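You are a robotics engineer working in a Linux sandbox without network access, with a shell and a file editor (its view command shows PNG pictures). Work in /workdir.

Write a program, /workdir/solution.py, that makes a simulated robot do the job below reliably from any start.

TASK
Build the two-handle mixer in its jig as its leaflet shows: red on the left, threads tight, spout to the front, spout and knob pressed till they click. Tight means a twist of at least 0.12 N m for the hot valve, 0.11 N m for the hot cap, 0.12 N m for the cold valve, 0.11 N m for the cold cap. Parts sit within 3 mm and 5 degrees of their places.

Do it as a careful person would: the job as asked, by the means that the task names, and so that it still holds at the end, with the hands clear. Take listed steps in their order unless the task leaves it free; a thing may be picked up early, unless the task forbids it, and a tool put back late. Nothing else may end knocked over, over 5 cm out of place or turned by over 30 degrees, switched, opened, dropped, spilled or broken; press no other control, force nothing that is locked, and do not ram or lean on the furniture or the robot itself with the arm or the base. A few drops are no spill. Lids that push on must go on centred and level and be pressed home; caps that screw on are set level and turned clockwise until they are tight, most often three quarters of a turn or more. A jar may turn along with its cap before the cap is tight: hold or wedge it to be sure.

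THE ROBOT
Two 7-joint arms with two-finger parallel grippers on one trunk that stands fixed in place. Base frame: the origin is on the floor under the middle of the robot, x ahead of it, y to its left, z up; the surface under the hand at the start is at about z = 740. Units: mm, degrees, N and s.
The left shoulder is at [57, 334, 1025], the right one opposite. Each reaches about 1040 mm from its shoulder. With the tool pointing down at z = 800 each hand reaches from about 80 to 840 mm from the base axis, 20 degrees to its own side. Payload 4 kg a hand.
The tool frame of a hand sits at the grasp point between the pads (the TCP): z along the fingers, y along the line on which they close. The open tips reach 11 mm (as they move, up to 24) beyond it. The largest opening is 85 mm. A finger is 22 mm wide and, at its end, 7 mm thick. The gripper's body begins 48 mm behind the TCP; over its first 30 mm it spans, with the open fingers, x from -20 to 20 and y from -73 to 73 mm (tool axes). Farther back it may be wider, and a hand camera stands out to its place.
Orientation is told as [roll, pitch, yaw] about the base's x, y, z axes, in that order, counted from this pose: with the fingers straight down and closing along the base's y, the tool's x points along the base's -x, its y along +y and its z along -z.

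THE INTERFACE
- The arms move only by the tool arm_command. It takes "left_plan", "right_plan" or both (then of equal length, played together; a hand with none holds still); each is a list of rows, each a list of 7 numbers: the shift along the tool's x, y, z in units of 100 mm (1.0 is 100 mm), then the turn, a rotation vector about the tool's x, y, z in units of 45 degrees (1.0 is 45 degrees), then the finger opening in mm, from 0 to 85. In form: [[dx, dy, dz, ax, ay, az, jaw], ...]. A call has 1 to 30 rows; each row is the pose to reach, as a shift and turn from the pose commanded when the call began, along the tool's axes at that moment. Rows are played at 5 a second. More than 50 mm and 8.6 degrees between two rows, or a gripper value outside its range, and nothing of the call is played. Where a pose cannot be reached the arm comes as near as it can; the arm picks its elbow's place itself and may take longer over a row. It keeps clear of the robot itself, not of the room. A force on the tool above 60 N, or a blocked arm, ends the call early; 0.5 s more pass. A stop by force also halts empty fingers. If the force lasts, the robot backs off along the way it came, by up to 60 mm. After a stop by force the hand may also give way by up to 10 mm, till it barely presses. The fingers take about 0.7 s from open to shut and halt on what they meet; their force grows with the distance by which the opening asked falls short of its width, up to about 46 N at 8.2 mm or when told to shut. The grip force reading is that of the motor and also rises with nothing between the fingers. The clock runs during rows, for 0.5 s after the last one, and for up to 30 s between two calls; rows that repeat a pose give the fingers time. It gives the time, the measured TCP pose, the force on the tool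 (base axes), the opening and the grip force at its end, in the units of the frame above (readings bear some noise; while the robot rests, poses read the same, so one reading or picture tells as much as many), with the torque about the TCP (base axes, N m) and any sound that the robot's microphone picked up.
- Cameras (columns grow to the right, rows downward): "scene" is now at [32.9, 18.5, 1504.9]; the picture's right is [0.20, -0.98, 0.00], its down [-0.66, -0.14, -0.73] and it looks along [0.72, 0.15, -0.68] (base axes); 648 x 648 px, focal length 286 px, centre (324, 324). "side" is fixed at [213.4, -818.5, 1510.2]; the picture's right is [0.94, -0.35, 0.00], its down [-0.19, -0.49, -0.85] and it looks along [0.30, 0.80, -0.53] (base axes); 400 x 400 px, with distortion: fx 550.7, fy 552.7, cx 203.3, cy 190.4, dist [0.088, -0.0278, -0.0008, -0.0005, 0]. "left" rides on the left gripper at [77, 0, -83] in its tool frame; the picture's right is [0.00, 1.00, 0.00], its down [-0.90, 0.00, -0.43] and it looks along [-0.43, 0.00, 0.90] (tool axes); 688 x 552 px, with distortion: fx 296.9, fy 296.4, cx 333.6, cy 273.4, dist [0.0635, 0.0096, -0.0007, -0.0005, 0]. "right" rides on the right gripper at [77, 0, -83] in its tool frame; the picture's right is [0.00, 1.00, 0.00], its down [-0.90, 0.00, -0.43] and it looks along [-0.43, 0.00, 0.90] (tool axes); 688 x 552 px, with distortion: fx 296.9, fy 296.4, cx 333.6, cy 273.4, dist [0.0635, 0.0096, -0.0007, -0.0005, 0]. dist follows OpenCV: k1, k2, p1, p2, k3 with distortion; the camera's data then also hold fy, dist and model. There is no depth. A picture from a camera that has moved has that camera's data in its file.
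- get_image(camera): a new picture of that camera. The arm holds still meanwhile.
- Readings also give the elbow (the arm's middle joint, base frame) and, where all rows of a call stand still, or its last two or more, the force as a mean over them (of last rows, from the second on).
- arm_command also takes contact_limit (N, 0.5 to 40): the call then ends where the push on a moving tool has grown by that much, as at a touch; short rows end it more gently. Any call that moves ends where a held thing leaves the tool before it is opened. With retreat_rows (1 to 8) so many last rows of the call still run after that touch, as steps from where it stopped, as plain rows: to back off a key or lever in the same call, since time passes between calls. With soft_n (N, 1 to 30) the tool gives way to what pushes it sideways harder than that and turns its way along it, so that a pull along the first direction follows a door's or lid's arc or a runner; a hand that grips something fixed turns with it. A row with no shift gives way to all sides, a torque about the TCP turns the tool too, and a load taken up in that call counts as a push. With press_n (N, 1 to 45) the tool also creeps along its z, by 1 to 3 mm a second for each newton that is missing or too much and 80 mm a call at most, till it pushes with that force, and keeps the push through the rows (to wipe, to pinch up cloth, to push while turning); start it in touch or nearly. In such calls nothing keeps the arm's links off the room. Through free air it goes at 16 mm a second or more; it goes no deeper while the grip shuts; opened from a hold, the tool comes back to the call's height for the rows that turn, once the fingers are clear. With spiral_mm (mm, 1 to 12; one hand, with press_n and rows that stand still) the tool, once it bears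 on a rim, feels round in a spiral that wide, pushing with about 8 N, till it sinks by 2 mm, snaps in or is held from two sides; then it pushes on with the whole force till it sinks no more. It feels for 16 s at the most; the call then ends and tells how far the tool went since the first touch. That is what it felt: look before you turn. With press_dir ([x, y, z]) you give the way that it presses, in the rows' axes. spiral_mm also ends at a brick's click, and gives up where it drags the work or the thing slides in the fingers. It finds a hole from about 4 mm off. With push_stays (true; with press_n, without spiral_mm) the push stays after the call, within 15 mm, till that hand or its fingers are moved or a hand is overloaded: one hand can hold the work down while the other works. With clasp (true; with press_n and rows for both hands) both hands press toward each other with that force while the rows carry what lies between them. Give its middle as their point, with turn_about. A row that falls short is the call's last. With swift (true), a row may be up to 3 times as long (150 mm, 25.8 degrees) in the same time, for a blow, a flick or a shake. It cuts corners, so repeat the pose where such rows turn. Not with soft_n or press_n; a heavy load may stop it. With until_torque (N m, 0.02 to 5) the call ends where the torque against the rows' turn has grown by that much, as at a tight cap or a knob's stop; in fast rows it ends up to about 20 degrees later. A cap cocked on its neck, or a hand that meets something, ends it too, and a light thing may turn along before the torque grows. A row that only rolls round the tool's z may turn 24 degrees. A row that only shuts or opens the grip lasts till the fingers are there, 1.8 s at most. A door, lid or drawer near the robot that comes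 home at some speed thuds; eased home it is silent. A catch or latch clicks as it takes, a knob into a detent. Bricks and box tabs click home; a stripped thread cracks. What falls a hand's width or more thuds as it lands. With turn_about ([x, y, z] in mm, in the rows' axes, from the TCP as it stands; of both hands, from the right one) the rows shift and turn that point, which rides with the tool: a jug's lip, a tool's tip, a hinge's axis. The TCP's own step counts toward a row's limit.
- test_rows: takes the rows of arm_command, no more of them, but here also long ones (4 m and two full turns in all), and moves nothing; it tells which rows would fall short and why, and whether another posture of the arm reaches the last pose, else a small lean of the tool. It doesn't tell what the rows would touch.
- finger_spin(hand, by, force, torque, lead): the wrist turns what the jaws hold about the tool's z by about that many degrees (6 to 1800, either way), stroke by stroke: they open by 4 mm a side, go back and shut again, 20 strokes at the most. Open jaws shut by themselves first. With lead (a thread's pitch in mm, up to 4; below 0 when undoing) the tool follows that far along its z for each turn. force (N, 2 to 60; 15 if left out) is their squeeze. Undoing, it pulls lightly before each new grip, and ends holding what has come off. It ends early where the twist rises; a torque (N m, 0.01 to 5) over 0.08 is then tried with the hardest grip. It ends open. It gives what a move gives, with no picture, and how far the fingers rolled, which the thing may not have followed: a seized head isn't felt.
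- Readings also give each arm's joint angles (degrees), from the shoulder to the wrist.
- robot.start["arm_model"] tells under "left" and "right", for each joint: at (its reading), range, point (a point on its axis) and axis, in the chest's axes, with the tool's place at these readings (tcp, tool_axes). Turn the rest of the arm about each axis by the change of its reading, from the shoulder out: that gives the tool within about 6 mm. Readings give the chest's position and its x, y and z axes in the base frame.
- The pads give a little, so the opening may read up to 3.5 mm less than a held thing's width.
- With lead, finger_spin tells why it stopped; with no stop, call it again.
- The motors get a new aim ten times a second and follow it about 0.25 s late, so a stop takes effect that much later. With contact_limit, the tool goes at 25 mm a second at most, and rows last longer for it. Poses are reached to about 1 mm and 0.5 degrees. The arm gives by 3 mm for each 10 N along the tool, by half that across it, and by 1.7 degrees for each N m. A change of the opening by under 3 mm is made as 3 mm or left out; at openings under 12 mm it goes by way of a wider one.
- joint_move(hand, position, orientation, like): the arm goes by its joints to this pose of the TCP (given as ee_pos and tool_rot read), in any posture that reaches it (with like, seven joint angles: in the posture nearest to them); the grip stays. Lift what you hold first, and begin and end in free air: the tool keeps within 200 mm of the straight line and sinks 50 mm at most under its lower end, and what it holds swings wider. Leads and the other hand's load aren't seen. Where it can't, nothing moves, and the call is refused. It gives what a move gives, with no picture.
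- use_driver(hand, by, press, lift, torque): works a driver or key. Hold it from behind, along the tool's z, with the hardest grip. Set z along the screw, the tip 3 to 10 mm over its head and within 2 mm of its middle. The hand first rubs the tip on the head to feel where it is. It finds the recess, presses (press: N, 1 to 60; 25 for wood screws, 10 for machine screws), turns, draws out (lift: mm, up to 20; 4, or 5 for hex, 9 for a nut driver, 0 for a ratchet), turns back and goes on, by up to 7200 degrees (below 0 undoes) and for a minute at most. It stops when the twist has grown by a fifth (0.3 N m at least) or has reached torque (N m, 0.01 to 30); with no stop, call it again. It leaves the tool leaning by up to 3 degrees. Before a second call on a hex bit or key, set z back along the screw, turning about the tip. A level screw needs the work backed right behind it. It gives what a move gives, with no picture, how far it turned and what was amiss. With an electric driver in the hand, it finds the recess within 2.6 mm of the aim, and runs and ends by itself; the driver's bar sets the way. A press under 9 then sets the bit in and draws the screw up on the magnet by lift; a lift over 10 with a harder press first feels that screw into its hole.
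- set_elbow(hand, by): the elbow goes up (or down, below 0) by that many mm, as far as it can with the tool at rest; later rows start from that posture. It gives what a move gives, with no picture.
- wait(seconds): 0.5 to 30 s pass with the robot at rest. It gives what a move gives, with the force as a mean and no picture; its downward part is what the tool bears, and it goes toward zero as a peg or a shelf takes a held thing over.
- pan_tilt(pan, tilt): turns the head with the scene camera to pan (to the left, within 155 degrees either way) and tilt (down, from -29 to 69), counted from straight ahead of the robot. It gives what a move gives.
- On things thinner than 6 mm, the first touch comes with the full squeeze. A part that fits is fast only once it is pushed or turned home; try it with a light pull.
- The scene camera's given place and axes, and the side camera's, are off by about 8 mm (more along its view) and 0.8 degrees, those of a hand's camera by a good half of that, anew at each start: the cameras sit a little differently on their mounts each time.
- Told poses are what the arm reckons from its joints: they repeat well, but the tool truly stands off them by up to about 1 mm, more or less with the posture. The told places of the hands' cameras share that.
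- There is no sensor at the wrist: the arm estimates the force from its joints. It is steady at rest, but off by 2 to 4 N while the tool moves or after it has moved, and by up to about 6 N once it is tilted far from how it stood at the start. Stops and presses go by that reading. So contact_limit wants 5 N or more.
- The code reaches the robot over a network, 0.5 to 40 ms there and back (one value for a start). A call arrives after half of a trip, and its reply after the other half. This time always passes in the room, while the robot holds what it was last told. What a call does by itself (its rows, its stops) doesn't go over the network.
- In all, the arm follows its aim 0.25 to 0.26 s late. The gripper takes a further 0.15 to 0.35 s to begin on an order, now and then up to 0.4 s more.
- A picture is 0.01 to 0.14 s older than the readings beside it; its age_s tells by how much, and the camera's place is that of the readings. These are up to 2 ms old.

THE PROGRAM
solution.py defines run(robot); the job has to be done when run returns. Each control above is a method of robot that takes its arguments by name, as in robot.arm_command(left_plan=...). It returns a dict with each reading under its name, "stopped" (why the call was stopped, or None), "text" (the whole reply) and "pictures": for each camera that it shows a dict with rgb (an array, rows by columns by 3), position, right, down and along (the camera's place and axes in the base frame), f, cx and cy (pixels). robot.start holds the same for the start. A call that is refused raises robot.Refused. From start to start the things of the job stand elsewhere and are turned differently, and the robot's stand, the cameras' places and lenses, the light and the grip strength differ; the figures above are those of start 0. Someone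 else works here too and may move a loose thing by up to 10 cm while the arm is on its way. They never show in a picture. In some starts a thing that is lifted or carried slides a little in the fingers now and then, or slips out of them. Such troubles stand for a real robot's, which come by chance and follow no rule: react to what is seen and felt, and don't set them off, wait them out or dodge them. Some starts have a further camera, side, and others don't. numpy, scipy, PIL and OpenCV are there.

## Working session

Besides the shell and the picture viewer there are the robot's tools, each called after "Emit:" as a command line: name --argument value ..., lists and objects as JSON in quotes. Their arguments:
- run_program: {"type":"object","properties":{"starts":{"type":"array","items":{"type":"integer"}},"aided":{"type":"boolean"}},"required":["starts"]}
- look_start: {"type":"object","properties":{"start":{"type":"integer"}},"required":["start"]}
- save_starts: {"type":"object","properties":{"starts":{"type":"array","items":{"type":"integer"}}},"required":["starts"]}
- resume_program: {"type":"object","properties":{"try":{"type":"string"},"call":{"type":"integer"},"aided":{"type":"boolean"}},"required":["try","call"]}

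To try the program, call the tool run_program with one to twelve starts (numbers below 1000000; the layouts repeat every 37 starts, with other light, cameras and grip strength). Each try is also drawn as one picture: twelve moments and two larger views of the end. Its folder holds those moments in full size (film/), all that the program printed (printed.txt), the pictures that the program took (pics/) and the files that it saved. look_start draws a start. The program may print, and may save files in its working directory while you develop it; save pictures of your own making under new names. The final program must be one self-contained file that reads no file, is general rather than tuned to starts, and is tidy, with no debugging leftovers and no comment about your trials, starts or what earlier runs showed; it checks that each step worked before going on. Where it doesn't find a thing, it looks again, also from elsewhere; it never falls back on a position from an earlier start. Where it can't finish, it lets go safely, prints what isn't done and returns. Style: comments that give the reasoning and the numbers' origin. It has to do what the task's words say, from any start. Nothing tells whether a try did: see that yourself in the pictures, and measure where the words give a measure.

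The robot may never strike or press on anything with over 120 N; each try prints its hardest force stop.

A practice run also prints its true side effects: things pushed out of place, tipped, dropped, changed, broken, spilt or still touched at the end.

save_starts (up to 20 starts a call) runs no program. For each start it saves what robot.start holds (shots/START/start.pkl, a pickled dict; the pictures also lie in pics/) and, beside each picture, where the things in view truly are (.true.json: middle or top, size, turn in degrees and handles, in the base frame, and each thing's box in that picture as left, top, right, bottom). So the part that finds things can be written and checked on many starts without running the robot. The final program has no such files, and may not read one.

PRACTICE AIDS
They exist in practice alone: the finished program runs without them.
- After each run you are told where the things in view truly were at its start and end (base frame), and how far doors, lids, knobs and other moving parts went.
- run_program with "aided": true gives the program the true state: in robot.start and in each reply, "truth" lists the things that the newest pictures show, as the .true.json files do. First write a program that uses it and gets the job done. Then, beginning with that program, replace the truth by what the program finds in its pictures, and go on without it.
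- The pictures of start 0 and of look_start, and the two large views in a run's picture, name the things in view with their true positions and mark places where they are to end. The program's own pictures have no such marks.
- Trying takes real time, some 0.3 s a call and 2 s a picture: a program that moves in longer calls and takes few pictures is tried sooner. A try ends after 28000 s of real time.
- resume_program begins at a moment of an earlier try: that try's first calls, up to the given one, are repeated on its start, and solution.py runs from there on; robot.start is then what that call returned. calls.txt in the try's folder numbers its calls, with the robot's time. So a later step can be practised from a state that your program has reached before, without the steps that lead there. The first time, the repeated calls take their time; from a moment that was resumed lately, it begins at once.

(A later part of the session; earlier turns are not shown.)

```bash
cd /workdir && cat src/h_job.py
```

```text
# ------------------------------------------------------------------------------------------
# The job.
# ------------------------------------------------------------------------------------------
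ATTEMPTS = 8
# Where the hands look for parts, in the work frame: the first five cover the board.
LOOKOUTS = [(-90, 250), (90, 250), (-110, 0), (-90, -250), (90, -250),
            (110, 0), (-260, 150), (-260, -150), (-100, 450), (-100, -450), (100, 450), (100, -450)]
TWIST = 0.35  # N m: the torque reading wanders by up to 0.3 while the wrist turns
SPOUT_TOP_GRIP = Grip(18, 18, 101, 125, slant=30, play=16)  # the pads reach into the bend


class Job:
    def __init__(self, robot):
        self.readings = dict(robot.start)
        self.arms = [Arm(robot, self.readings, name) for name in ("left", "right")]
        self.scene = None
        self.busy = None      # the arm that isn't parked
        self.load = None      # what it holds, in the tool's frame
        self.last_seen = {}   # where each kind of part went missing
        self.turned = {}      # how far each threaded part has been turned
        self.fast = set()     # the parts that are tight or have clicked

    # Getting about.
    def go(self, arm, tool):
        if self.busy is not arm:
            self.park()
        self.busy = arm
        travel(arm, self.scene, tool, self.load)

    @staticmethod
    def parking(arm):
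        return tool_pose((340, 430 * arm.side, 990), 0)

    def park(self):
        if self.busy:
            travel(self.busy, self.scene, self.parking(self.busy), self.load)
        self.busy = None

    def look_at(self, point, distance, count, arms=None, subject=None):
        views = []
        stops = viewpoints(arms or self.arms, self.scene, point, distance, count, subject)
        for arm, tool in sorted(stops, key=lambda stop: stop[0].roll(stop[1])):
            if self.busy is not arm:
                self.park()
            arm.jaw = OPEN
            self.go(arm, tool)
            views.append(arm.look())
        return views

    def look_closely(self, thing, arms=None):
        return self.look_at(thing.centre, 45 + thing.shape.radius, 2, arms, thing)

    # Finding things.
    def survey(self):
        """Find the board with the head, then calibrate each hand's camera on it and look for
        the parts."""
        for arm in self.arms:
            arm.move(self.parking(arm))
        for pan, nod in ((0, 42), (20, 36), (-20, 36), (0, 55)):
            self.arms[0].call("pan_tilt", pan=pan, tilt=nod)
            work = find_board(View(self.arms[0].call("get_image", camera="scene")["pictures"]["scene"]))
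            if work is None:
                continue
            self.scene = scene = Scene(work)
            views = []
            for arm in self.arms:
                own = self.look_at(apply(scene.work, PORT_TOP * Z), 130, 5, [arm])
                for x, y in LOOKOUTS[:5]:
                    if (y + 1) * arm.side > 0:
                        own += self.look_at(apply(scene.work, (x, y, 0)), 200, 2, [arm])
                fit = calibrate(arm, scene, own)
                print("calibrated", arm.name, round(fit, 2), scene.work[:3, 3])  # DEV
                if fit < 0.45:  # a true fit gives 0.55 or more
                    break
                views += own
            else:
                search(self.missing(), scene, views)
                print("missing", self.missing())  # DEV
                return
            self.park()
        raise Trouble("the board wasn't found")

    def missing(self):
        kinds = [step.kind for step in STEPS if step.name not in self.scene.mounted]
        for thing in self.scene.loose:
            kinds.remove(thing.kind)
        return kinds

    def lose(self, part, point):
        self.scene.loose = [thing for thing in self.scene.loose if thing.tag is not part.tag]
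        self.last_seen[part.kind] = point

    def find(self, step):
        """The part for the step. One that isn't known is sought where it was last, then all over."""
        scene, views = self.scene, []
        last = self.last_seen.get(step.kind, scene.work[:3, 3]) * [1, 1, 0] + scene.work[2, 3] * Z
        places = sorted(apply(scene.work, np.c_[LOOKOUTS, np.zeros(len(LOOKOUTS))]),
                        key=lambda place: np.linalg.norm(place - last))
        for place, count in [(last, 3)] + [(place, 2) for place in places]:
            if step.kind not in self.missing():
                break
            views += self.look_at(place, 190, count)
            for thing in list(scene.loose):
                near = views_of(thing.sample, views, scene.things(thing), 3)
                if len(near) > 1 and likeness(refine(thing, near), near, scene.things()) < LIKELY / 2:
                    self.lose(thing, thing.centre)
            self.seek_on_seat(step, views)
            if step.name in scene.mounted:
                return None
            search(self.missing(), scene, views)
        parts = [thing for thing in scene.loose if thing.kind == step.kind]
        if not parts:
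            raise Trouble(f"the {step.name} wasn't found")
        return max(parts, key=lambda part: np.sign(step.y) * part.centre[1])

    def on_seat(self, step, views, heights):
        """The step's part fitted on its seat's axis from these heights above home, how far above
        home it is, and its likeness."""
        scene = self.scene
        others = scene.things()
        part = scene.placed(scene.mounted[step.name])[0] if step.name in scene.mounted else Thing(step.kind, None)
        poses = [scene.work @ shifted(step.x, step.y, step.home + height) @ spin
                 for height in heights for spin in spins(step.kind, PERIOD.get(step.kind, 0))]
        poses.sort(key=lambda pose: -agreement(part.at(pose), views, others))
        loose = 0.5 if step.kind in ("rod", "knob", "spout") else 0.1
        part = best_fit(part, poses[:4], views, others, spread=(loose, loose, 2, 2 * loose, 2 * loose, 5))
        return part, part.pose[2, 3] - scene.work[2, 3] - step.home, likeness(part, views, others)

    def seek_on_seat(self, step, views):
        """A part that was let go over its seat may have got there, or be stuck on the way."""
        seat = Thing(step.kind, self.scene.work @ shifted(step.x, step.y, step.home))
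        views = views_of(seat.sample[seat.sample[:, 2] > seat.centre[2]], views, [], 3)
        if len(views) > 1:
            part, height, score = self.on_seat(step, views, np.arange(0, step.entry - step.home + 3, 3))
            if score > 1.2 * LIKELY and height < step.proud + 2:
                self.mount(step, part)
            elif score > 1.2 * LIKELY:
                self.scene.loose.append(part)

    def mount(self, step, part):
        """Only rod, knob and spout have play enough to lean."""
        pose = inv(self.scene.work) @ part.pose
        if step.kind not in ("rod", "knob", "spout"):
            pose = shifted(step.x, step.y) @ turned(Z, heading(pose[:3, 0]))
        pose[2, 3] = step.home + step.proud * (step.name not in self.fast)
        self.scene.mounted[step.name] = part.at(pose)

    def measure(self, step, views):
        """Refit a mounted part. Returns how far above home it is."""
        track(self.scene, views)
        part, height, score = self.on_seat(step, views, {0, step.proud})
        print("measure", step.name, round(height, 1), round(score, 2), "tilt", round(tilt(part.pose), 1), "yaw", round(heading(part.pose[:3, 0]), 1), self.scene.work[:2, 3])  # DEV
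        if score < 0.7 * LIKELY or height > step.proud + 2.5:
            del self.scene.mounted[step.name]
            self.lose(part, part.centre)
            raise Trouble(f"the {step.name} isn't on its seat")
        self.mount(step, part)
        return height

    # Carrying.
    def bring(self, step, part):
        """Take the part to its seat, or to where it can be taken better."""
        scene = self.scene
        arm = plan_step(self.arms, scene, part, step, self.arms)[0].arm
        views = self.look_closely(part, [arm])
        self.last_seen[part.kind] = part.centre
        part = relocate(part, scene, views)
        if not part:
            raise Trouble(f"the {step.name} isn't where it was")
        plan, direct = plan_step(self.arms, scene, part, step, [arm])
        print("plan", step.name, direct, arm.name, round(plan.cost, 1), part.centre, round(tilt(part.pose)), "lean", round(angle((plan.take @ plan.grasp)[:3, 2], -Z)), round(angle((plan.put @ plan.grasp)[:3, 2], -Z)))  # DEV
        goal = self.pick(part, plan, views)
        if direct:
            self.insert(step, plan, goal)
        else:
            self.set_down(arm, plan.put @ plan.grasp, plan.grip.wide + plan.grip.play)

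    def reach_in(self, arm, tool):
        """The last of the way to a grasp. A touch just short of it is the table under the tips."""
        arm.move(backed_off(tool, 22))
        short = arm.feel(tool)
        if short > 3.5:
            raise Trouble("something is in the fingers' way")
        if short > 1.2:
            arm.move(backed_off(arm.aim, 1))

    @staticmethod
    def check_grip(arm, grip, name):
        if not grip.narrow - 3.5 < arm.gap < grip.wide + 2:  # the pads give by up to 3.5 mm
            raise Trouble(f"the {name} isn't between the fingers")

    def pick(self, part, plan, views):
        """Take the part and lift it. Returns the pose that the plan is to give it."""
        scene, arm, grip = self.scene, plan.arm, plan.grip
        arm.jaw = grip.wide + grip.play
        self.go(arm, backed_off(plan.take @ plan.grasp, APPROACH))
        view, others = arm.look(), scene.things(part)
        seen = refine(part, views + [view], others, (2, 2, 2, 2, 2, 2), (3, 2, 1.5))
        fit = agreement(refine(seen, [view], others, (0.3,) * 6, (3, 2)), [view], others)
        print("  before", round(fit, 2), seen.centre - part.centre)  # DEV
        self.lose(part, part.centre)
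        if fit < 0.2:
            raise Trouble(f"the {part.kind} has been moved")
        tool = seen.pose @ inv(part.pose) @ plan.take @ plan.grasp
        self.reach_in(arm, tool)
        x, _, z = (inv(arm.pose) @ tool)[:3, 3]
        arm.grip(0)
        self.check_grip(arm, grip, part.kind)
        held = inv(plan.take @ plan.grasp) @ part.pose
        if part.kind == "handle":  # its arms centre it on the pads
            x = 0
        if grip is VALVE_GRIP:  # the pads turn the hexagon to their liking
            held = inv(plan.grasp) @ turned(Z, 30 if arm.gap < 24 else 0)
        self.load = part.at(shifted(x, 0, z) @ held)
        arm.move(raised(arm.aim, LIFT), 12)
        return plan.put @ plan.grasp @ held

    def sight_load(self, arm, view):
        """Refit the held part. Between the pads it can only slide down and swing."""
        part, others = self.load.at(arm.pose @ self.load.pose), self.scene.things()
        closing = arm.pose[:3, 1]
        axes = turned(Z, heading(closing) - 90)
        poses = [turned_about(arm.pose[:3, 3], closing, swung) @ raised(part.pose, -slid)
                 for slid in (0, 3, 6) for swung in (0, -3, 3)]
        poses.sort(key=lambda pose: -agreement(part.at(pose), [view], others))
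        spread = (0.1, 0.1, 1, 0.1, 1, 0.5 if part.kind == "spout" else 0.01)
        fits = [best_fit(part, starts, [view], others, spread=spread, axes=axes)
                for starts in ([part.pose], poses[:2])]
        scores = [agreement(fit, [view], others) for fit in fits]
        slid = scores[1] > 1.15 * scores[0]  # one picture tells little along its line of sight
        part, fit = fits[int(slid)], scores[int(slid)]
        print("  scores", np.array(scores) * 100, fits[1].centre - fits[0].centre)  # DEV
        print("  in hand", round(fit, 2), apply(inv(axes), part.pose[:3, 3] - (arm.pose @ self.load.pose)[:3, 3]), rotation_vector(inv(axes) @ part.pose @ inv(arm.pose @ self.load.pose) @ axes))  # DEV
        if fit > 0.2:
            self.load = part.at(inv(arm.pose) @ part.pose)
        return part

    def insert(self, step, plan, goal):
        """Lower the held part onto its seat, let go, and look that it is there."""
        scene, arm = self.scene, plan.arm
        goal, as_taken = inv(scene.work) @ goal, self.load.pose
        depth = step.entry - goal[2, 3]
        for _ in range(2):
            self.go(arm, raised(scene.work @ goal, depth + HOVER) @ inv(self.load.pose))
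            view = arm.look()
            track(scene, [view], [self.sight_load(arm, view)])
            seat = scene.work @ goal
            if step.kind == "knob":  # the rod leans in its guide
                tip = apply(scene.work @ scene.mounted["rod"].pose, SHAPES["rod"].high[2] * Z)
                seat = shifted(*(tip - seat[:3, 3])[:2]) @ seat
            tool = seat @ inv(self.load.pose)
            beyond = 2 + max((tool @ as_taken)[2, 3] - seat[2, 3], 0)  # it may not have slid after all
            arm.move(raised(tool, depth + 4))
            at_rest = arm.reading("ft_force")[2]
            short = arm.feel(raised(tool, -beyond)) - beyond
            print("  insert", step.name, round(short, 1), scene.work[:2, 3])  # DEV
            if short > 3:
                arm.press(12, spiral_mm=4)
                arm.ease(at_rest)
                short = arm.feel(raised(arm.aim, tool[2, 3] - beyond - arm.aim[2, 3])) - beyond
                print("  spiral", round(short, 1), arm.pose[:3, 3] - tool[:3, 3])  # DEV
            arm.ease(at_rest)
            if short <= 3:
                break
            arm.move(raised(arm.aim, depth + HOVER - short), 12)
        else:
            raise Trouble(f"the {step.name} won't go in")
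        part = self.load.at(scene.work @ shifted(step.x, step.y) @ turned(Z, heading(goal[:3, 0])))
        self.load = None
        self.mount(step, part)
        self.let_go(arm, plan.grip.wide + plan.grip.play)
        part, = scene.placed(scene.mounted[step.name])
        self.measure(step, self.look_closely(part, [arm]) if step.kind in ("rod", "spout") else [arm.look()])

    def let_go(self, arm, opening):
        arm.grip(opening)
        arm.move(backed_off(arm.aim, APPROACH), 15)

    def set_down(self, arm, tool, opening):
        """Lower the held part at this pose till it touches the board, and let go."""
        lowest = apply(tool, self.load.cloud)[:, 2].min() - self.scene.work[2, 3]
        tool = raised(tool, -min(lowest, floor_clearance(self.scene, tool, hand_boxes(opening)) - 1))
        self.go(arm, raised(tool, LIFT))
        at_rest = arm.reading("ft_force")[2]
        arm.feel(tool)
        arm.ease(at_rest)
        part, self.load = self.load, None
        self.last_seen[part.kind] = apply(arm.pose, part.centre)
        self.let_go(arm, opening)

    def recover(self):
        """Leave the hand empty and in free air."""
        arm = self.busy
        if self.load and arm.gap > 2.5:
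            arm.play(arm.way(arm.aim, arm.drawn_in(raised(arm.aim, 20)), 10))
            spot = free_spots(self.scene, self.load)[0]
            upright = tool_pose(spot, heading(spot - arm.shoulder), (0, -10, 0))
            self.set_down(arm, upright, arm.gap + 12)
        elif arm:
            if self.load:
                self.last_seen[self.load.kind], self.load = arm.pose[:3, 3], None
            arm.grip(max(arm.jaw, arm.gap + 8))
            arm.play(arm.way(arm.aim, arm.drawn_in(backed_off(arm.aim, APPROACH)), 10))

    # Making parts fast.
    def screw(self, step):
        """Turn the part clockwise, stroke by stroke, till the thread's end stops it."""
        scene, grip = self.scene, GRIPS[step.kind][0]
        part = scene.mounted[step.name]
        hexagon = grip is VALVE_GRIP
        home = shifted(step.x, step.y, step.home) @ turned(Z, heading(part.pose[:3, 0]))
        arm, grasp, stroke = plan_turning(
            self.arms, scene, part.at(scene.work @ home), grip,
            range(30, 360, 60) if hexagon else range(0, 360, 20), 60 if hexagon else 10, 300)
        print("screw", step.name, arm.name, stroke, round(angle(grasp[:3, 2], -Z)))  # DEV
        opening, length = grip.wide + grip.play, 360 * step.proud / step.pitch
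        total, stops, tight = self.turned.get(step.name, 0), [], False
        most = max(total, length) + 360

        def tool(turn, total):
            return raised(scene.work @ home, max(1 - total / length, 0) * step.proud) @ turned(Z, -turn) @ grasp

        def between(start, end):
            return np.linspace(start, end, int(abs(end - start) / ROW_TURN) + 2)[1:]

        arm.jaw = opening
        self.go(arm, backed_off(tool(0, total), APPROACH))
        track(scene, [arm.look()])
        self.reach_in(arm, tool(0, total))
        while True:
            # With this squeeze the pads slip on a cap, or ride up a hexagon's corners, at about
            # 0.3 N m: well over what is asked, and too little to harm a thread.
            arm.grip(grip.narrow - 4 if hexagon else 0)
            self.check_grip(arm, grip, step.name)
            width, made = arm.gap, 0
            while made < stroke - 5 and not tight:
                stopped = arm.play([tool(turn, total + turn) for turn in between(made, stroke)],
                                   until_torque=TWIST)
                across = (inv(scene.work @ home) @ arm.pose @ inv(grasp))[:3, 0]
                made = wrap(-heading(across) - stroke / 2) + stroke / 2
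                print("  stroke", round(total + made), (stopped or "")[:60], width, arm.gap)  # DEV
                if stopped and "torque" not in stopped:
                    raise Trouble(f"the {arm.name} arm stopped: {stopped}")
                # The joints' friction may end a stroke too, but it doesn't pry the fingers
                # apart, nor does it three times in a row.
                stops += [total + made] * bool(stopped)
                tight = bool(stopped) and (hexagon and arm.gap > width + 1
                                           or len(stops) > 2 and stops[-1] - stops[-3] < 70)
            total = self.turned[step.name] = total + made
            arm.grip(opening)
            if tight or total > most:
                break
            arm.follow([tool(turn, total) for turn in between(made, 0)])
        arm.move(backed_off(arm.aim, APPROACH), 15)
        # If the stop didn't come where the thread ends, the part's height has to tell.
        if not (tight and abs(total - length) < 120):
            part, = scene.placed(scene.mounted[step.name])
            if self.measure(step, self.look_closely(part, [arm])) > 1.2:
                raise Trouble(f"the {step.name} isn't tight")
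        self.fast.add(step.name)
        self.mount(step, *scene.placed(scene.mounted[step.name]))

    def click(self, step, arm):
        """Press harder and harder till the click is heard."""
        at_rest = arm.reading("ft_force")[2]
        for force in (15, 25, 33, 40, 45):
            if step.name not in self.fast:
                arm.heard = ""
                arm.press(force)
                print("  press", force, arm.reading("ft_force"), arm.pose[:3, 3], arm.heard)  # DEV
                if "snap" in arm.heard or "click" in arm.heard:
                    self.fast.add(step.name)
        arm.ease(at_rest)

    def press_knob(self, step):
        """With the shut fingertips, which can't slip along it."""
        scene = self.scene
        knob, = scene.placed(scene.mounted[step.name])
        top, points, boxes = apply(knob.pose, knob.shape.high[2] * Z), scene.obstacles(knob), hand_boxes(0)
        options = [(arm, backed_off(tool_pose(top, side, lean * np.cross(Z, unit((arm.shoulder - top) * [1, 1, 0]))),
                                    tip_reach(0)))
                   for arm in self.arms for side in range(-90, 91, 30) for lean in (0, 5, 10, 15, 20)]
        arm, tool = min(options, key=lambda option: strain(*option, LIFT) + angle(option[1][:3, 2], -Z) / 10
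                        + 4 / max(hand_clearance(option[1], boxes, points), 0.1))
        arm.jaw = 0
        self.go(arm, raised(tool, 25))
        arm.move(raised(tool, 8))
        arm.feel(raised(tool, -3))
        self.click(step, arm)
        arm.move(raised(arm.aim, LIFT), 15)

    def press_spout(self, step):
        """Held from above at the start of its bend, the spout follows the hand's turn and is
        pressed along its axis. It is turned to the front first: once home it is stiff."""
        scene, grip = self.scene, SPOUT_TOP_GRIP
        spout, = scene.placed(scene.mounted[step.name])
        points = scene.obstacles(spout)
        off = wrap(heading(spout.pose[:3, 0]) - heading(-scene.work[:3, 0]))
        front = scene.work @ shifted(step.x, step.y, step.home + step.proud) @ turned(Z, 180)
        options = []
        for arm, slant, flip in itertools.product(self.arms, (0, 5, -5, 10, -10, 15, -15, 20, -20), (0, 180)):
            for cost, grasp in grasps(grip, slant):
                grasp = turned(Z, flip) @ grasp
                if spares(spout.at(np.eye(4)), grasp, grip):
                    options.append((cost + abs(slant) / 10 + sum(
                        strain(arm, tool, 1) + crowding(scene, points, tool, grip, 1)
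                        for tool in (front @ grasp, front @ turned(Z, off) @ grasp)), arm, grasp))
                    break
        cost, arm, grasp = min(options, key=lambda option: option[0])
        print("spout", arm.name, round(cost, 1), round(off), round(angle(grasp[:3, 2], -Z)))  # DEV
        if cost == np.inf:
            raise Trouble("the hands can't get at the spout")
        arm.jaw = grip.wide + grip.play
        tool = front @ turned(Z, off) @ grasp
        self.go(arm, backed_off(tool, 2 * APPROACH) if arm.effort(backed_off(tool, 2 * APPROACH)) < 1.5 else backed_off(tool, APPROACH))
        self.reach_in(arm, tool)
        arm.grip(0)
        self.check_grip(arm, grip, step.name)
        arm.follow([front @ turned(Z, turn) @ grasp for turn in np.linspace(off, 0, int(abs(off) / 5) + 2)[1:]])
        self.click(step, arm)
        self.let_go(arm, grip.wide + grip.play)

    def inspect(self):
        """A last look at all that shows of the mixer."""
        views = self.look_at(apply(self.scene.work, 110 * Z), 130, 4)
        for step in STEPS[2:]:
            self.measure(step, views)

    def install(self, step):
        for _ in range(ATTEMPTS):
            try:
                part = step.name not in self.scene.mounted and self.find(step)
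                if part:
                    self.bring(step, part)
                if step.name not in self.scene.mounted:
                    continue
                if step.pitch:
                    self.screw(step)
                if step.clicks:
                    (self.press_knob if step.kind == "knob" else self.press_spout)(step)
                    if step.name not in self.fast:
                        raise Trouble(f"the {step.name} didn't click")
                return
            except Trouble as trouble:
                print(f"{step.name}: {trouble}")
                self.recover()
        raise Trouble(f"gave up on the {step.name}")


def run(robot):
    job, done = Job(robot), 0
    try:
        job.survey()
        for step in STEPS:
            job.install(step)
            done += 1
        job.inspect()
        job.park()
    except Trouble as trouble:
        print(f"Stopped: {trouble}. Not done: {', '.join(step.name for step in STEPS[done:])}")
        return
    print("The mixer is built.")
```

```bash
cd /workdir && ls runs | tail -20; cat lg.sh sh.sh; for r in runs/020*; do echo == $r; grep -n "^#   press\|^# measure knob\|^# measure rod\|^# plan knob" $r/log.txt | cut -c1-170; done
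```

```text
018_start25
018_start26
018_start3
018_start32
018_start5
018_start6
018_start7
019_start0
020_start0
020_start1
020_start11
020_start13
020_start20
020_start25
020_start26
020_start3
020_start32
020_start5
020_start6
020_start7
#!/bin/bash
# lg.sh run first last: the calls of a try
awk -v a=$2 -v b=$3 '/^[0-9]/{n=$1} n>=a && n<=b' runs/$1/log.txt | grep -v "get_image\|scores" | sed "s/ q\[.*\] e\[[^]]*\]//; s/ w[0-9]* / /; s/arm_c/c/; s/{'contact_limit': 8.0}/feel/; s/,'press_dir': \[[^]]*\]//; s/(\(left\|right\) hand)//; s/the force on the tool changed.*/touch/; s/the torque grew.*/torque/" | cut -c1-190
#!/bin/bash
# compact view of the prints of a try
grep '^#' runs/$1/log.txt | grep -v "scores\|before\|stroke [0-9]*  " | sed 's/stopped in row \([0-9]*\).*the torque.*am[a-z]*/STOP\1/; s/ \[[0-9. -]*\]$//; s/  */ /g' | cut -c3-130
== runs/020_start0
459:# measure rod -0.2 0.42 tilt 0.3 yaw -0.2 [650.6 150.3]
464:# plan knob True left 3.4 [ 680.4 -109.7  760.5] 0 lean 20 20
488:# measure knob 0.8 0.63 tilt 0.2 yaw -0.1 [650.4 150.4]
493:#   press 15 [-2.   1.7 13.9] [687.3 149.8 920.3] 
495:#   press 25 [-1.5  0.8 24.4] [688.6 149.  918.8] heard: snap
555:#   press 15 [-3.9  0.7 15.1] [651.3 149.6 936.4] 
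557:#   press 25 [-1.6 -0.3 25. ] [652.4 149.8 936.1] 
559:#   press 33 [-1.7  0.  28.9] [653.8 149.7 932. ] heard: snap
578:# measure rod 0.1 0.51 tilt 0.8 yaw -0.0 [650.5 150.5]
579:# measure knob 0.3 0.7 tilt 0.2 yaw -0.6 [650.5 150.5]
== runs/020_start1
468:# measure rod 1.3 0.57 tilt 1.0 yaw 0.4 [649.5  -0.3]
474:# plan knob True right 2.8 [ 679.  -259.8  760.8] 1 lean 10 10
493:# measure knob 2.4 0.78 tilt 0.2 yaw 0.1 [649.4  -0.3]
499:#   press 15 [-1.5  0.1 14.6] [682.3   0.7 919.9] 
501:#   press 25 [-2.   0.  23.8] [683.4   0.5 918.8] 
503:#   press 33 [-3.3  1.3 33. ] [684.6   0.  918.5] 
505:#   press 40 [-4.7  1.2  4.9] [685.8  -0.8 920.9] 
507:#   press 45 [-9.1  4.6 38.8] [689.5  -2.5 918.4] heard: snap
617:#   press 15 [-3.7  1.7 15.8] [649.4   0.6 938.9] 
619:#   press 25 [-3.5  1.3 25.1] [650.5   0.3 937.9] heard: snap
== runs/020_start11
== runs/020_start13
505:# measure rod 0.2 0.45 tilt 0.3 yaw 0.3 [701.4  49.1]
511:# plan knob True right 3.5 [ 730.8 -210.7  759.8] 1 lean 19 20
530:# measure knob 3.2 0.6 tilt 0.2 yaw -0.0 [701.3  49.2]
536:#   press 15 [-1.6  1.9 13.7] [732.   51.1 918.8] 
538:#   press 25 [-1.   2.3 24.1] [734.3  50.4 918.1] 
540:#   press 33 [-0.7  2.3 32.8] [736.1  49.6 917. ] heard: snap
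599:#   press 15 [-1.9  2.  14.4] [697.4  49.  943.7] 
601:#   press 25 [-0.8  2.  24.7] [699.7  49.2 942.6] heard: snap
620:# measure rod -0.8 0.43 tilt 0.9 yaw 0.0 [699.7  49.1]
621:# measure knob 0.2 0.76 tilt 0.3 yaw 0.3 [699.7  49.1]
== runs/020_start20
== runs/020_start25
== runs/020_start26
437:# measure rod 1.4 0.42 tilt 0.7 yaw -0.0 [600.3   1.7]
442:# plan knob True right 2.8 [ 630.1 -258.9  759.3] 0 lean 5 5
461:# measure knob 2.1 0.79 tilt 0.1 yaw 0.2 [599.9   1.4]
467:#   press 15 [ 0.5 -0.3 13.5] [635.8   1.1 918.6] heard: snap
535:#   press 15 [-3.2  0.8 14.8] [600.4   1.1 935.9] 
537:#   press 25 [-0.9  1.4 25.5] [603.1   1.2 935.1] heard: snap
556:# measure rod -1.3 0.28 tilt 0.7 yaw 0.0 [599.5   1.4]
557:# measure knob -0.2 0.18 tilt 0.1 yaw 0.1 [599.5   1.4]
== runs/020_start3
== runs/020_start32
== runs/020_start5
== runs/020_start6
== runs/020_start7
434:# measure rod -0.2 0.45 tilt 1.4 yaw -0.1 [700.4 149.9]
440:# plan knob True right 7.2 [ 733.2 -124.7  757.4] 89 lean 19 70
459:# measure knob 0.2 0.77 tilt 0.0 yaw -0.1 [702.8 150.1]
465:#   press 15 [ 0.1 -1.3 13.8] [736.  150.1 920.9] 
467:#   press 25 [ 0.8 -1.7 25. ] [737.7 149.9 919.6] heard: snap
529:#   press 15 [-1.5  0.1 15. ] [699.7 149.6 939.5] 
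531:#   press 25 [-2.1  1.2 24.6] [702.3 150.3 937.8] heard: snap
550:# measure rod 0.5 0.43 tilt 0.9 yaw -0.3 [700.4 150.1]
551:# measure knob 1.0 0.7 tilt 1.0 yaw 0.0 [700.4 150.1]
```

```bash
cd /workdir && ls runs/020_start1 runs/020_start1/film; cat runs/020_start1/printed.txt | head -50; for s in 1 7 26 13; do echo == $s; n=$(grep -n "^# plan knob" runs/020_start$s/log.txt | cut -d: -f1); sed -n "$((n+8)),$((n+36))p" runs/020_start$s/log.txt | grep -v get_im | sed "s/ q\[.*\] e\[[^]]*\]//; s/ w[0-9]* / /; s/arm_c/c/; s/{'contact_limit': 8.0}/feel/; s/,'press_dir': \[[^]]*\]//;s/the force on the tool changed.*/touch/" | cut -c1-200; done
```

```text
runs/020_start1:
calls.txt
film
film.png
log.txt
pics
printed.txt
solution.py
tape.pkl

runs/020_start1/film:
00_0s.png
01_34s.png
02_71s.png
03_118s.png
04_213s.png
05_310s.png
06_436s.png
07_602s.png
08_838s.png
09_979s.png
10_1167s.png
11_1304s.png
 = self.look_at(apply(self.scene.work, 110 * Z), 130, 4)
  File "solution.py", line 1540, in look_at
    views.append(arm.look())
                 ~~~~~~~~^^
  File "solution.py", line 719, in look
    return View(self.call("get_image", camera=self.name)["pictures"][self.name], self)
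                ~~~~~~~~~^^^^^^^^^^^^^^^^^^^^^^^^^^^^^^^
  File "solution.py", line 698, in call
    reply = getattr(self.robot, control)(**arguments)
  File "solution.py", line 1974, in call
    if s.now>_BUDGET: raise RuntimeError('budget')
                      ^^^^^^^^^^^^^^^^^^^^^^^^^^^^
RuntimeError: budget
 | cpu 198s
== 1
384 t988.4 R c16  [682.1,-1.8,921.9] [-0.1,10.0,-170.2] F[0.1,0.7,-1.3] T0.1 g14.9 
#   scores [27.8 32.7] [0.9 0.1 0.1]
#   in hand 0.33 [-1.4  0.  -0.3] [ 0.   3.1 -0. ]
386 t989.9 R c1  [680.3,-0.3,917.0] [-0.3,6.9,-170.2] F[-0.4,1.8,-0.8] T0.04 g14.9 
387 t991.2 R c2 feel [681.0,-0.2,905.3] [-0.3,7.2,-170.2] F[0.1,1.9,4.3] T0.08 g14.9 
#   insert knob 0.4 [649.6   0.1]
388 t992.1 R c1  [680.8,-0.3,905.4] [-0.3,7.0,-170.2] F[0.1,1.6,2.6] T0.06 g14.9 
389 t993.5 R c1  [680.6,-0.5,905.4] [-0.3,7.0,-170.2] F[-0.1,1.6,1.3] T0.05 g24.3 
390 t994.9 R c3  [675.7,-0.8,945.6] [-0.3,7.0,-170.2] F[1.2,0.9,-0.2] T0.03 g24.3 
# measure knob 2.4 0.78 tilt 0.2 yaw 0.1 [649.4  -0.3]
392 t999.7 R c14  [340.8,-429.7,993.2] [0.1,-0.2,-180.0] F[0.2,1.0,1.3] T0.04 g24.3 
393 t1004.2 L c14  [678.8,2.0,946.1] [-8.8,4.7,89.7] F[-0.3,-0.3,-0.9] T-0.02 g0.0 
394 t1005.9 L c1  [678.6,1.8,928.6] [-8.8,4.7,89.7] F[-0.8,-1.1,0.0] T0.12 g0.0 
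395 t1007.0 L c2 feel [679.8,1.7,920.6] [-8.9,4.7,89.6] F[-1.4,-0.6,1.6] T0.17 g0.0 
396 t1008.9 L c6 {'press_n': 15} [682.3,0.7,919.9] [-9.8,5.1,89.5] F[-1.5,0.1,14.6] T0.11 g0.0 
#   press 15 [-1.5  0.1 14.6] [682.3   0.7 919.9] 
397 t1010.9 L c6 {'press_n': 25} [683.4,0.5,918.8] [-10.5,5.3,89.5] F[-2.0,0.0,23.8] T0.08 g0.0 
#   press 25 [-2.   0.  23.8] [683.4   0.5 918.8] 
398 t1012.8 L c6 {'press_n': 33} [684.6,-0.0,918.5] [-11.1,5.6,89.5] F[-3.3,1.3,33.0] T0.1 g0.0 
#   press 33 [-3.3  1.3 33. ] [684.6   0.  918.5] 
399 t1015.3 L c6 {'press_n': 40} [685.8,-0.8,920.9] [-11.5,5.8,89.4] F[-4.7,1.2,4.9] T0.13 g0.0 ['stops so far: 1','stopped in row 6 (left hand): the arm was blocked; the commanded pose is now the mea
#   press 40 [-4.7  1.2  4.9] [685.8  -0.8 920.9] 
400 t1017.2 L c6 {'press_n': 45} [689.5,-2.5,918.4] [-13.3,6.6,89.2] F[-9.1,4.6,38.8] T0.16 g0.0 ['heard: snap','stops so far: 1']
#   press 45 [-9.1  4.6 38.8] [689.5  -2.5 918.4] heard: snap
401 t1019.0 L c5  [688.3,-1.8,919.1] [-12.2,6.1,89.3] F[-4.2,2.4,16.7] T0.1 g0.0 ['stops so far: 1']
402 t1020.1 L c2  [687.6,-1.5,919.3] [-11.7,5.9,89.4] F[-3.3,1.6,8.1] T0.05 g0.0 ['stops so far: 1']
403 t1021.0 L c1  [686.9,-1.2,919.4] [-11.5,5.8,89.4] F[-3.5,1.5,5.8] T0.02 g0.0 ['stops so far: 1']
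== 7
356 t881.5 R c27  [718.2,140.1,907.8] [0.1,70.1,-150.0] F[0.9,-0.3,4.9] T-0.08 g14.7 
#   scores [71.4 71.4] [0. 0. 0.]
#   in hand 0.71 [-0.  -0.   0.2] [ 0.  0. -0.]
358 t883.5 R c1  [717.5,139.2,901.5] [-0.1,70.0,-149.7] F[2.0,-0.3,3.6] T0.09 g14.7 
359 t884.7 R c2 feel [718.7,140.3,891.3] [0.0,70.3,-149.7] F[0.5,-0.9,8.2] T0.19 g14.7 
#   insert knob 1.0 [702.4 150.5]
360 t885.6 R c1  [718.7,139.5,891.4] [0.0,70.2,-149.7] F[1.4,-0.2,6.8] T0.14 g14.7 
361 t887.2 R c1  [718.6,139.5,891.3] [0.0,70.2,-150.2] F[0.5,-0.3,4.4] T0.04 g24.9 
362 t888.6 R c3  [685.6,120.8,904.9] [-0.1,70.2,-150.2] F[0.8,1.3,4.3] T0.03 g24.9 
# measure knob 0.2 0.77 tilt 0.0 yaw -0.1 [702.8 150.1]
364 t894.1 R c17  [340.6,-429.7,990.8] [0.0,0.0,179.9] F[1.7,-0.6,4.2] T-0.02 g24.9 
365 t898.1 L c13  [733.7,151.6,947.0] [-9.5,2.6,89.8] F[0.4,-1.5,0.6] T0.25 g0.0 
366 t899.8 L c1  [733.3,150.0,928.7] [-9.5,2.6,89.8] F[0.6,-1.7,-0.1] T0.31 g0.0 
367 t900.9 L c2 feel [734.4,151.4,921.4] [-9.7,2.6,89.8] F[0.4,-1.8,2.6] T0.28 g0.0 
368 t902.8 L c6 {'press_n': 15} [736.0,150.1,920.9] [-10.4,2.8,89.9] F[0.1,-1.3,13.8] T0.22 g0.0 
#   press 15 [ 0.1 -1.3 13.8] [736.  150.1 920.9] 
369 t904.7 L c6 {'press_n': 25} [737.7,149.9,919.6] [-11.3,2.8,89.5] F[0.8,-1.7,25.0] T0.13 g0.0 ['heard: snap']
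#   press 25 [ 0.8 -1.7 25. ] [737.7 149.9 919.6] heard: snap
370 t906.0 L c3  [736.0,150.4,919.9] [-10.5,2.6,89.5] F[1.1,-2.1,12.5] T0.26 g0.0 
371 t907.1 L c2  [735.2,150.9,920.1] [-10.1,2.5,89.5] F[0.6,-2.4,7.9] T0.22 g0.0 
372 t908.0 L c1  [734.7,151.1,920.3] [-9.9,2.5,89.5] F[0.6,-2.5,4.3] T0.26 g0.0 
373 t909.4 L c3  [733.9,150.3,952.3] [-9.7,2.5,89.4] F[0.5,-1.9,-0.4] T0.21 g0.0 
374 t916.0 L c8  [705.3,436.1,825.4] [0.0,0.2,99.1] F[0.9,-1.0,0.1] T0.33 g85.2 
376 t921.9 L c23  [705.1,435.7,825.4] [0.2,0.2,-80.7] F[0.1,-1.8,0.0] T0.23 g85.2 
# plan ring True left 5.7 [706.  434.9 757.9] 1 lean 10 10
== 26
359 t906.2 R c14  [634.3,1.2,922.0] [0.0,4.8,-149.9] F[0.8,-0.6,-0.2] T-0.01 g14.8 
#   scores [25.8 27. ] [0.8 0.5 1.3]
#   in hand 0.26 [-0.  -0.  -0.9] [0.  0.2 0. ]
361 t907.7 R c1  [633.2,-0.1,917.4] [0.0,4.8,-149.8] F[1.2,0.3,-0.9] T-0.24 g14.8 
362 t909.3 R c2 feel [632.8,0.1,904.1] [0.0,4.8,-149.8] F[-0.8,-0.8,1.5] T-0.09 g14.8 ["stopped in row 2 (right hand): touch
363 t910.3 R c1 feel [633.5,0.4,904.1] [0.0,4.9,-149.8] F[-0.2,0.2,2.2] T-0.18 g14.8 
#   insert knob -2.1 [600.3   1.7]
364 t912.0 R c1  [633.1,0.3,902.7] [0.0,4.8,-149.8] F[1.0,-0.1,-0.3] T-0.16 g24.8 
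365 t913.3 R c3  [630.6,-0.6,943.0] [-0.1,4.9,-149.8] F[0.0,-1.3,-1.1] T-0.15 g24.8 
# measure knob 2.1 0.79 tilt 0.1 yaw 0.2 [599.9   1.4]
367 t917.6 R c14  [338.3,-429.1,990.0] [-0.2,0.0,179.9] F[0.3,1.1,-0.2] T-0.12 g24.8 
368 t921.2 L c14  [632.7,-0.8,945.8] [0.3,-0.3,89.7] F[0.0,-0.7,0.4] T-0.08 g0.0 
369 t922.4 L c1  [633.8,1.7,930.8] [0.1,0.4,90.4] F[0.7,-1.5,0.5] T-0.13 g0.0 
370 t923.5 L c2 feel [635.0,1.7,920.0] [0.0,0.3,90.4] F[0.7,-1.3,2.1] T-0.08 g0.0 
371 t925.5 L c6 {'press_n': 15} [635.8,1.1,918.6] [-0.7,0.3,90.4] F[0.5,-0.3,13.5] T-0.06 g0.0 ['heard: snap']
#   press 15 [ 0.5 -0.3 13.5] [635.8   1.1 918.6] heard: snap
372 t926.5 L c2  [634.9,1.3,918.8] [-0.4,0.1,90.4] F[0.9,-1.0,7.3] T-0.06 g0.0 
373 t927.5 L c1  [634.7,1.6,918.9] [-0.2,0.0,90.3] F[0.8,-0.7,3.3] T-0.09 g0.0 
374 t928.8 L c3  [634.0,1.9,951.2] [-0.2,0.0,90.3] F[0.9,-0.1,-1.1] T-0.08 g0.0 
375 t937.9 L c11  [699.6,312.9,825.0] [-0.1,-0.1,87.6] F[1.3,-0.6,0.7] T0.04 g85.2 
377 t944.4 L c27  [698.8,312.0,824.6] [-0.2,-0.3,-91.9] F[-0.3,-0.7,0.6] T-0.02 g85.2 
# plan ring True left 5.8 [697.6 313.2 758.1] 1 lean 11 10
379 t951.3 L c3  [701.3,322.9,816.4] [-0.7,-11.0,-98.8] F[-0.5,-1.8,0.1] T-0.09 g50.3 
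#   before 0.67 [ 0.  -0.   0.1]
== 13
411 t993.6 R c12  [734.9,48.6,922.3] [0.2,20.3,-150.1] F[-1.0,-0.8,0.5] T0.13 g14.8 
#   scores [36.4 36.4] [0. 0. 0.]
#   in hand 0.36 [-0.  -0.   0.5] [ 0.   0.2 -0. ]
413 t995.1 R c1  [734.8,49.2,915.8] [-0.2,19.8,-150.1] F[-0.5,0.4,-0.1] T0.05 g14.8 
414 t996.4 R c2 feel [735.5,48.4,905.4] [-0.2,20.0,-150.1] F[-1.8,-0.1,4.3] T0.07 g14.8 
#   insert knob 0.2 [701.2  49. ]
415 t997.3 R c1  [735.0,48.7,905.7] [-0.2,19.8,-150.1] F[-1.5,-0.4,1.0] T0.02 g14.8 
416 t998.6 R c1  [734.9,49.1,905.5] [-0.1,19.8,-150.1] F[-1.4,-0.8,0.6] T0.03 g24.9 
417 t1000.0 R c3  [723.5,42.1,942.3] [-0.2,19.7,-150.1] F[-0.1,0.5,0.0] T0.0 g24.9 
# measure knob 3.2 0.6 tilt 0.2 yaw -0.0 [701.3  49.2]
419 t1004.7 R c16  [340.9,-430.3,991.2] [0.3,0.3,-179.8] F[0.1,-0.8,-0.6] T-0.02 g24.9 
420 t1009.2 L c14  [730.1,52.1,945.8] [-14.0,5.6,89.3] F[-0.3,1.0,-0.3] T-0.03 g0.0 
421 t1011.0 L c1  [729.5,51.0,928.0] [-14.0,5.6,89.3] F[0.1,1.5,-0.8] T-0.01 g0.0 
422 t1012.1 L c2 feel [730.9,52.0,920.2] [-14.1,5.6,89.3] F[-0.2,1.2,2.5] T0.05 g0.0 
423 t1014.0 L c6 {'press_n': 15} [732.0,51.1,918.8] [-14.8,6.1,89.3] F[-1.6,1.9,13.7] T0.08 g0.0 
#   press 15 [-1.6  1.9 13.7] [732.   51.1 918.8] 
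424 t1016.0 L c6 {'press_n': 25} [734.3,50.4,918.1] [-15.7,6.4,89.3] F[-1.0,2.3,24.1] T-0.03 g0.0 
#   press 25 [-1.   2.3 24.1] [734.3  50.4 918.1] 
425 t1017.9 L c6 {'press_n': 33} [736.1,49.6,917.0] [-16.4,6.5,89.3] F[-0.7,2.3,32.8] T0.06 g0.0 ['heard: snap']
#   press 33 [-0.7  2.3 32.8] [736.1  49.6 917. ] heard: snap
426 t1019.5 L c4  [733.9,50.3,918.0] [-15.2,6.2,89.3] F[-0.1,1.5,18.4] T0.02 g0.0 
427 t1020.6 L c2  [731.9,51.0,918.6] [-14.6,5.9,89.3] F[0.0,1.4,9.8] T-0.03 g0.0 
428 t1021.6 L c1  [731.6,51.7,918.8] [-14.4,5.9,89.4] F[0.1,1.0,6.6] T-0.08 g0.0 
429 t1022.9 L c3  [730.5,51.6,947.2] [-13.9,5.7,89.3] F[0.3,0.2,-1.2] T0.0 g0.0 
430 t1037.5 L c9  [762.9,364.0,821.9] [-15.1,0.4,92.4] F[0.1,0.6,0.3] T-0.03 g85.3 
432 t1043.4 L c23  [762.8,364.5,821.7] [14.8,0.2,-87.5] F[-0.7,0.2,-0.7] T-0.06 g85.3 
```

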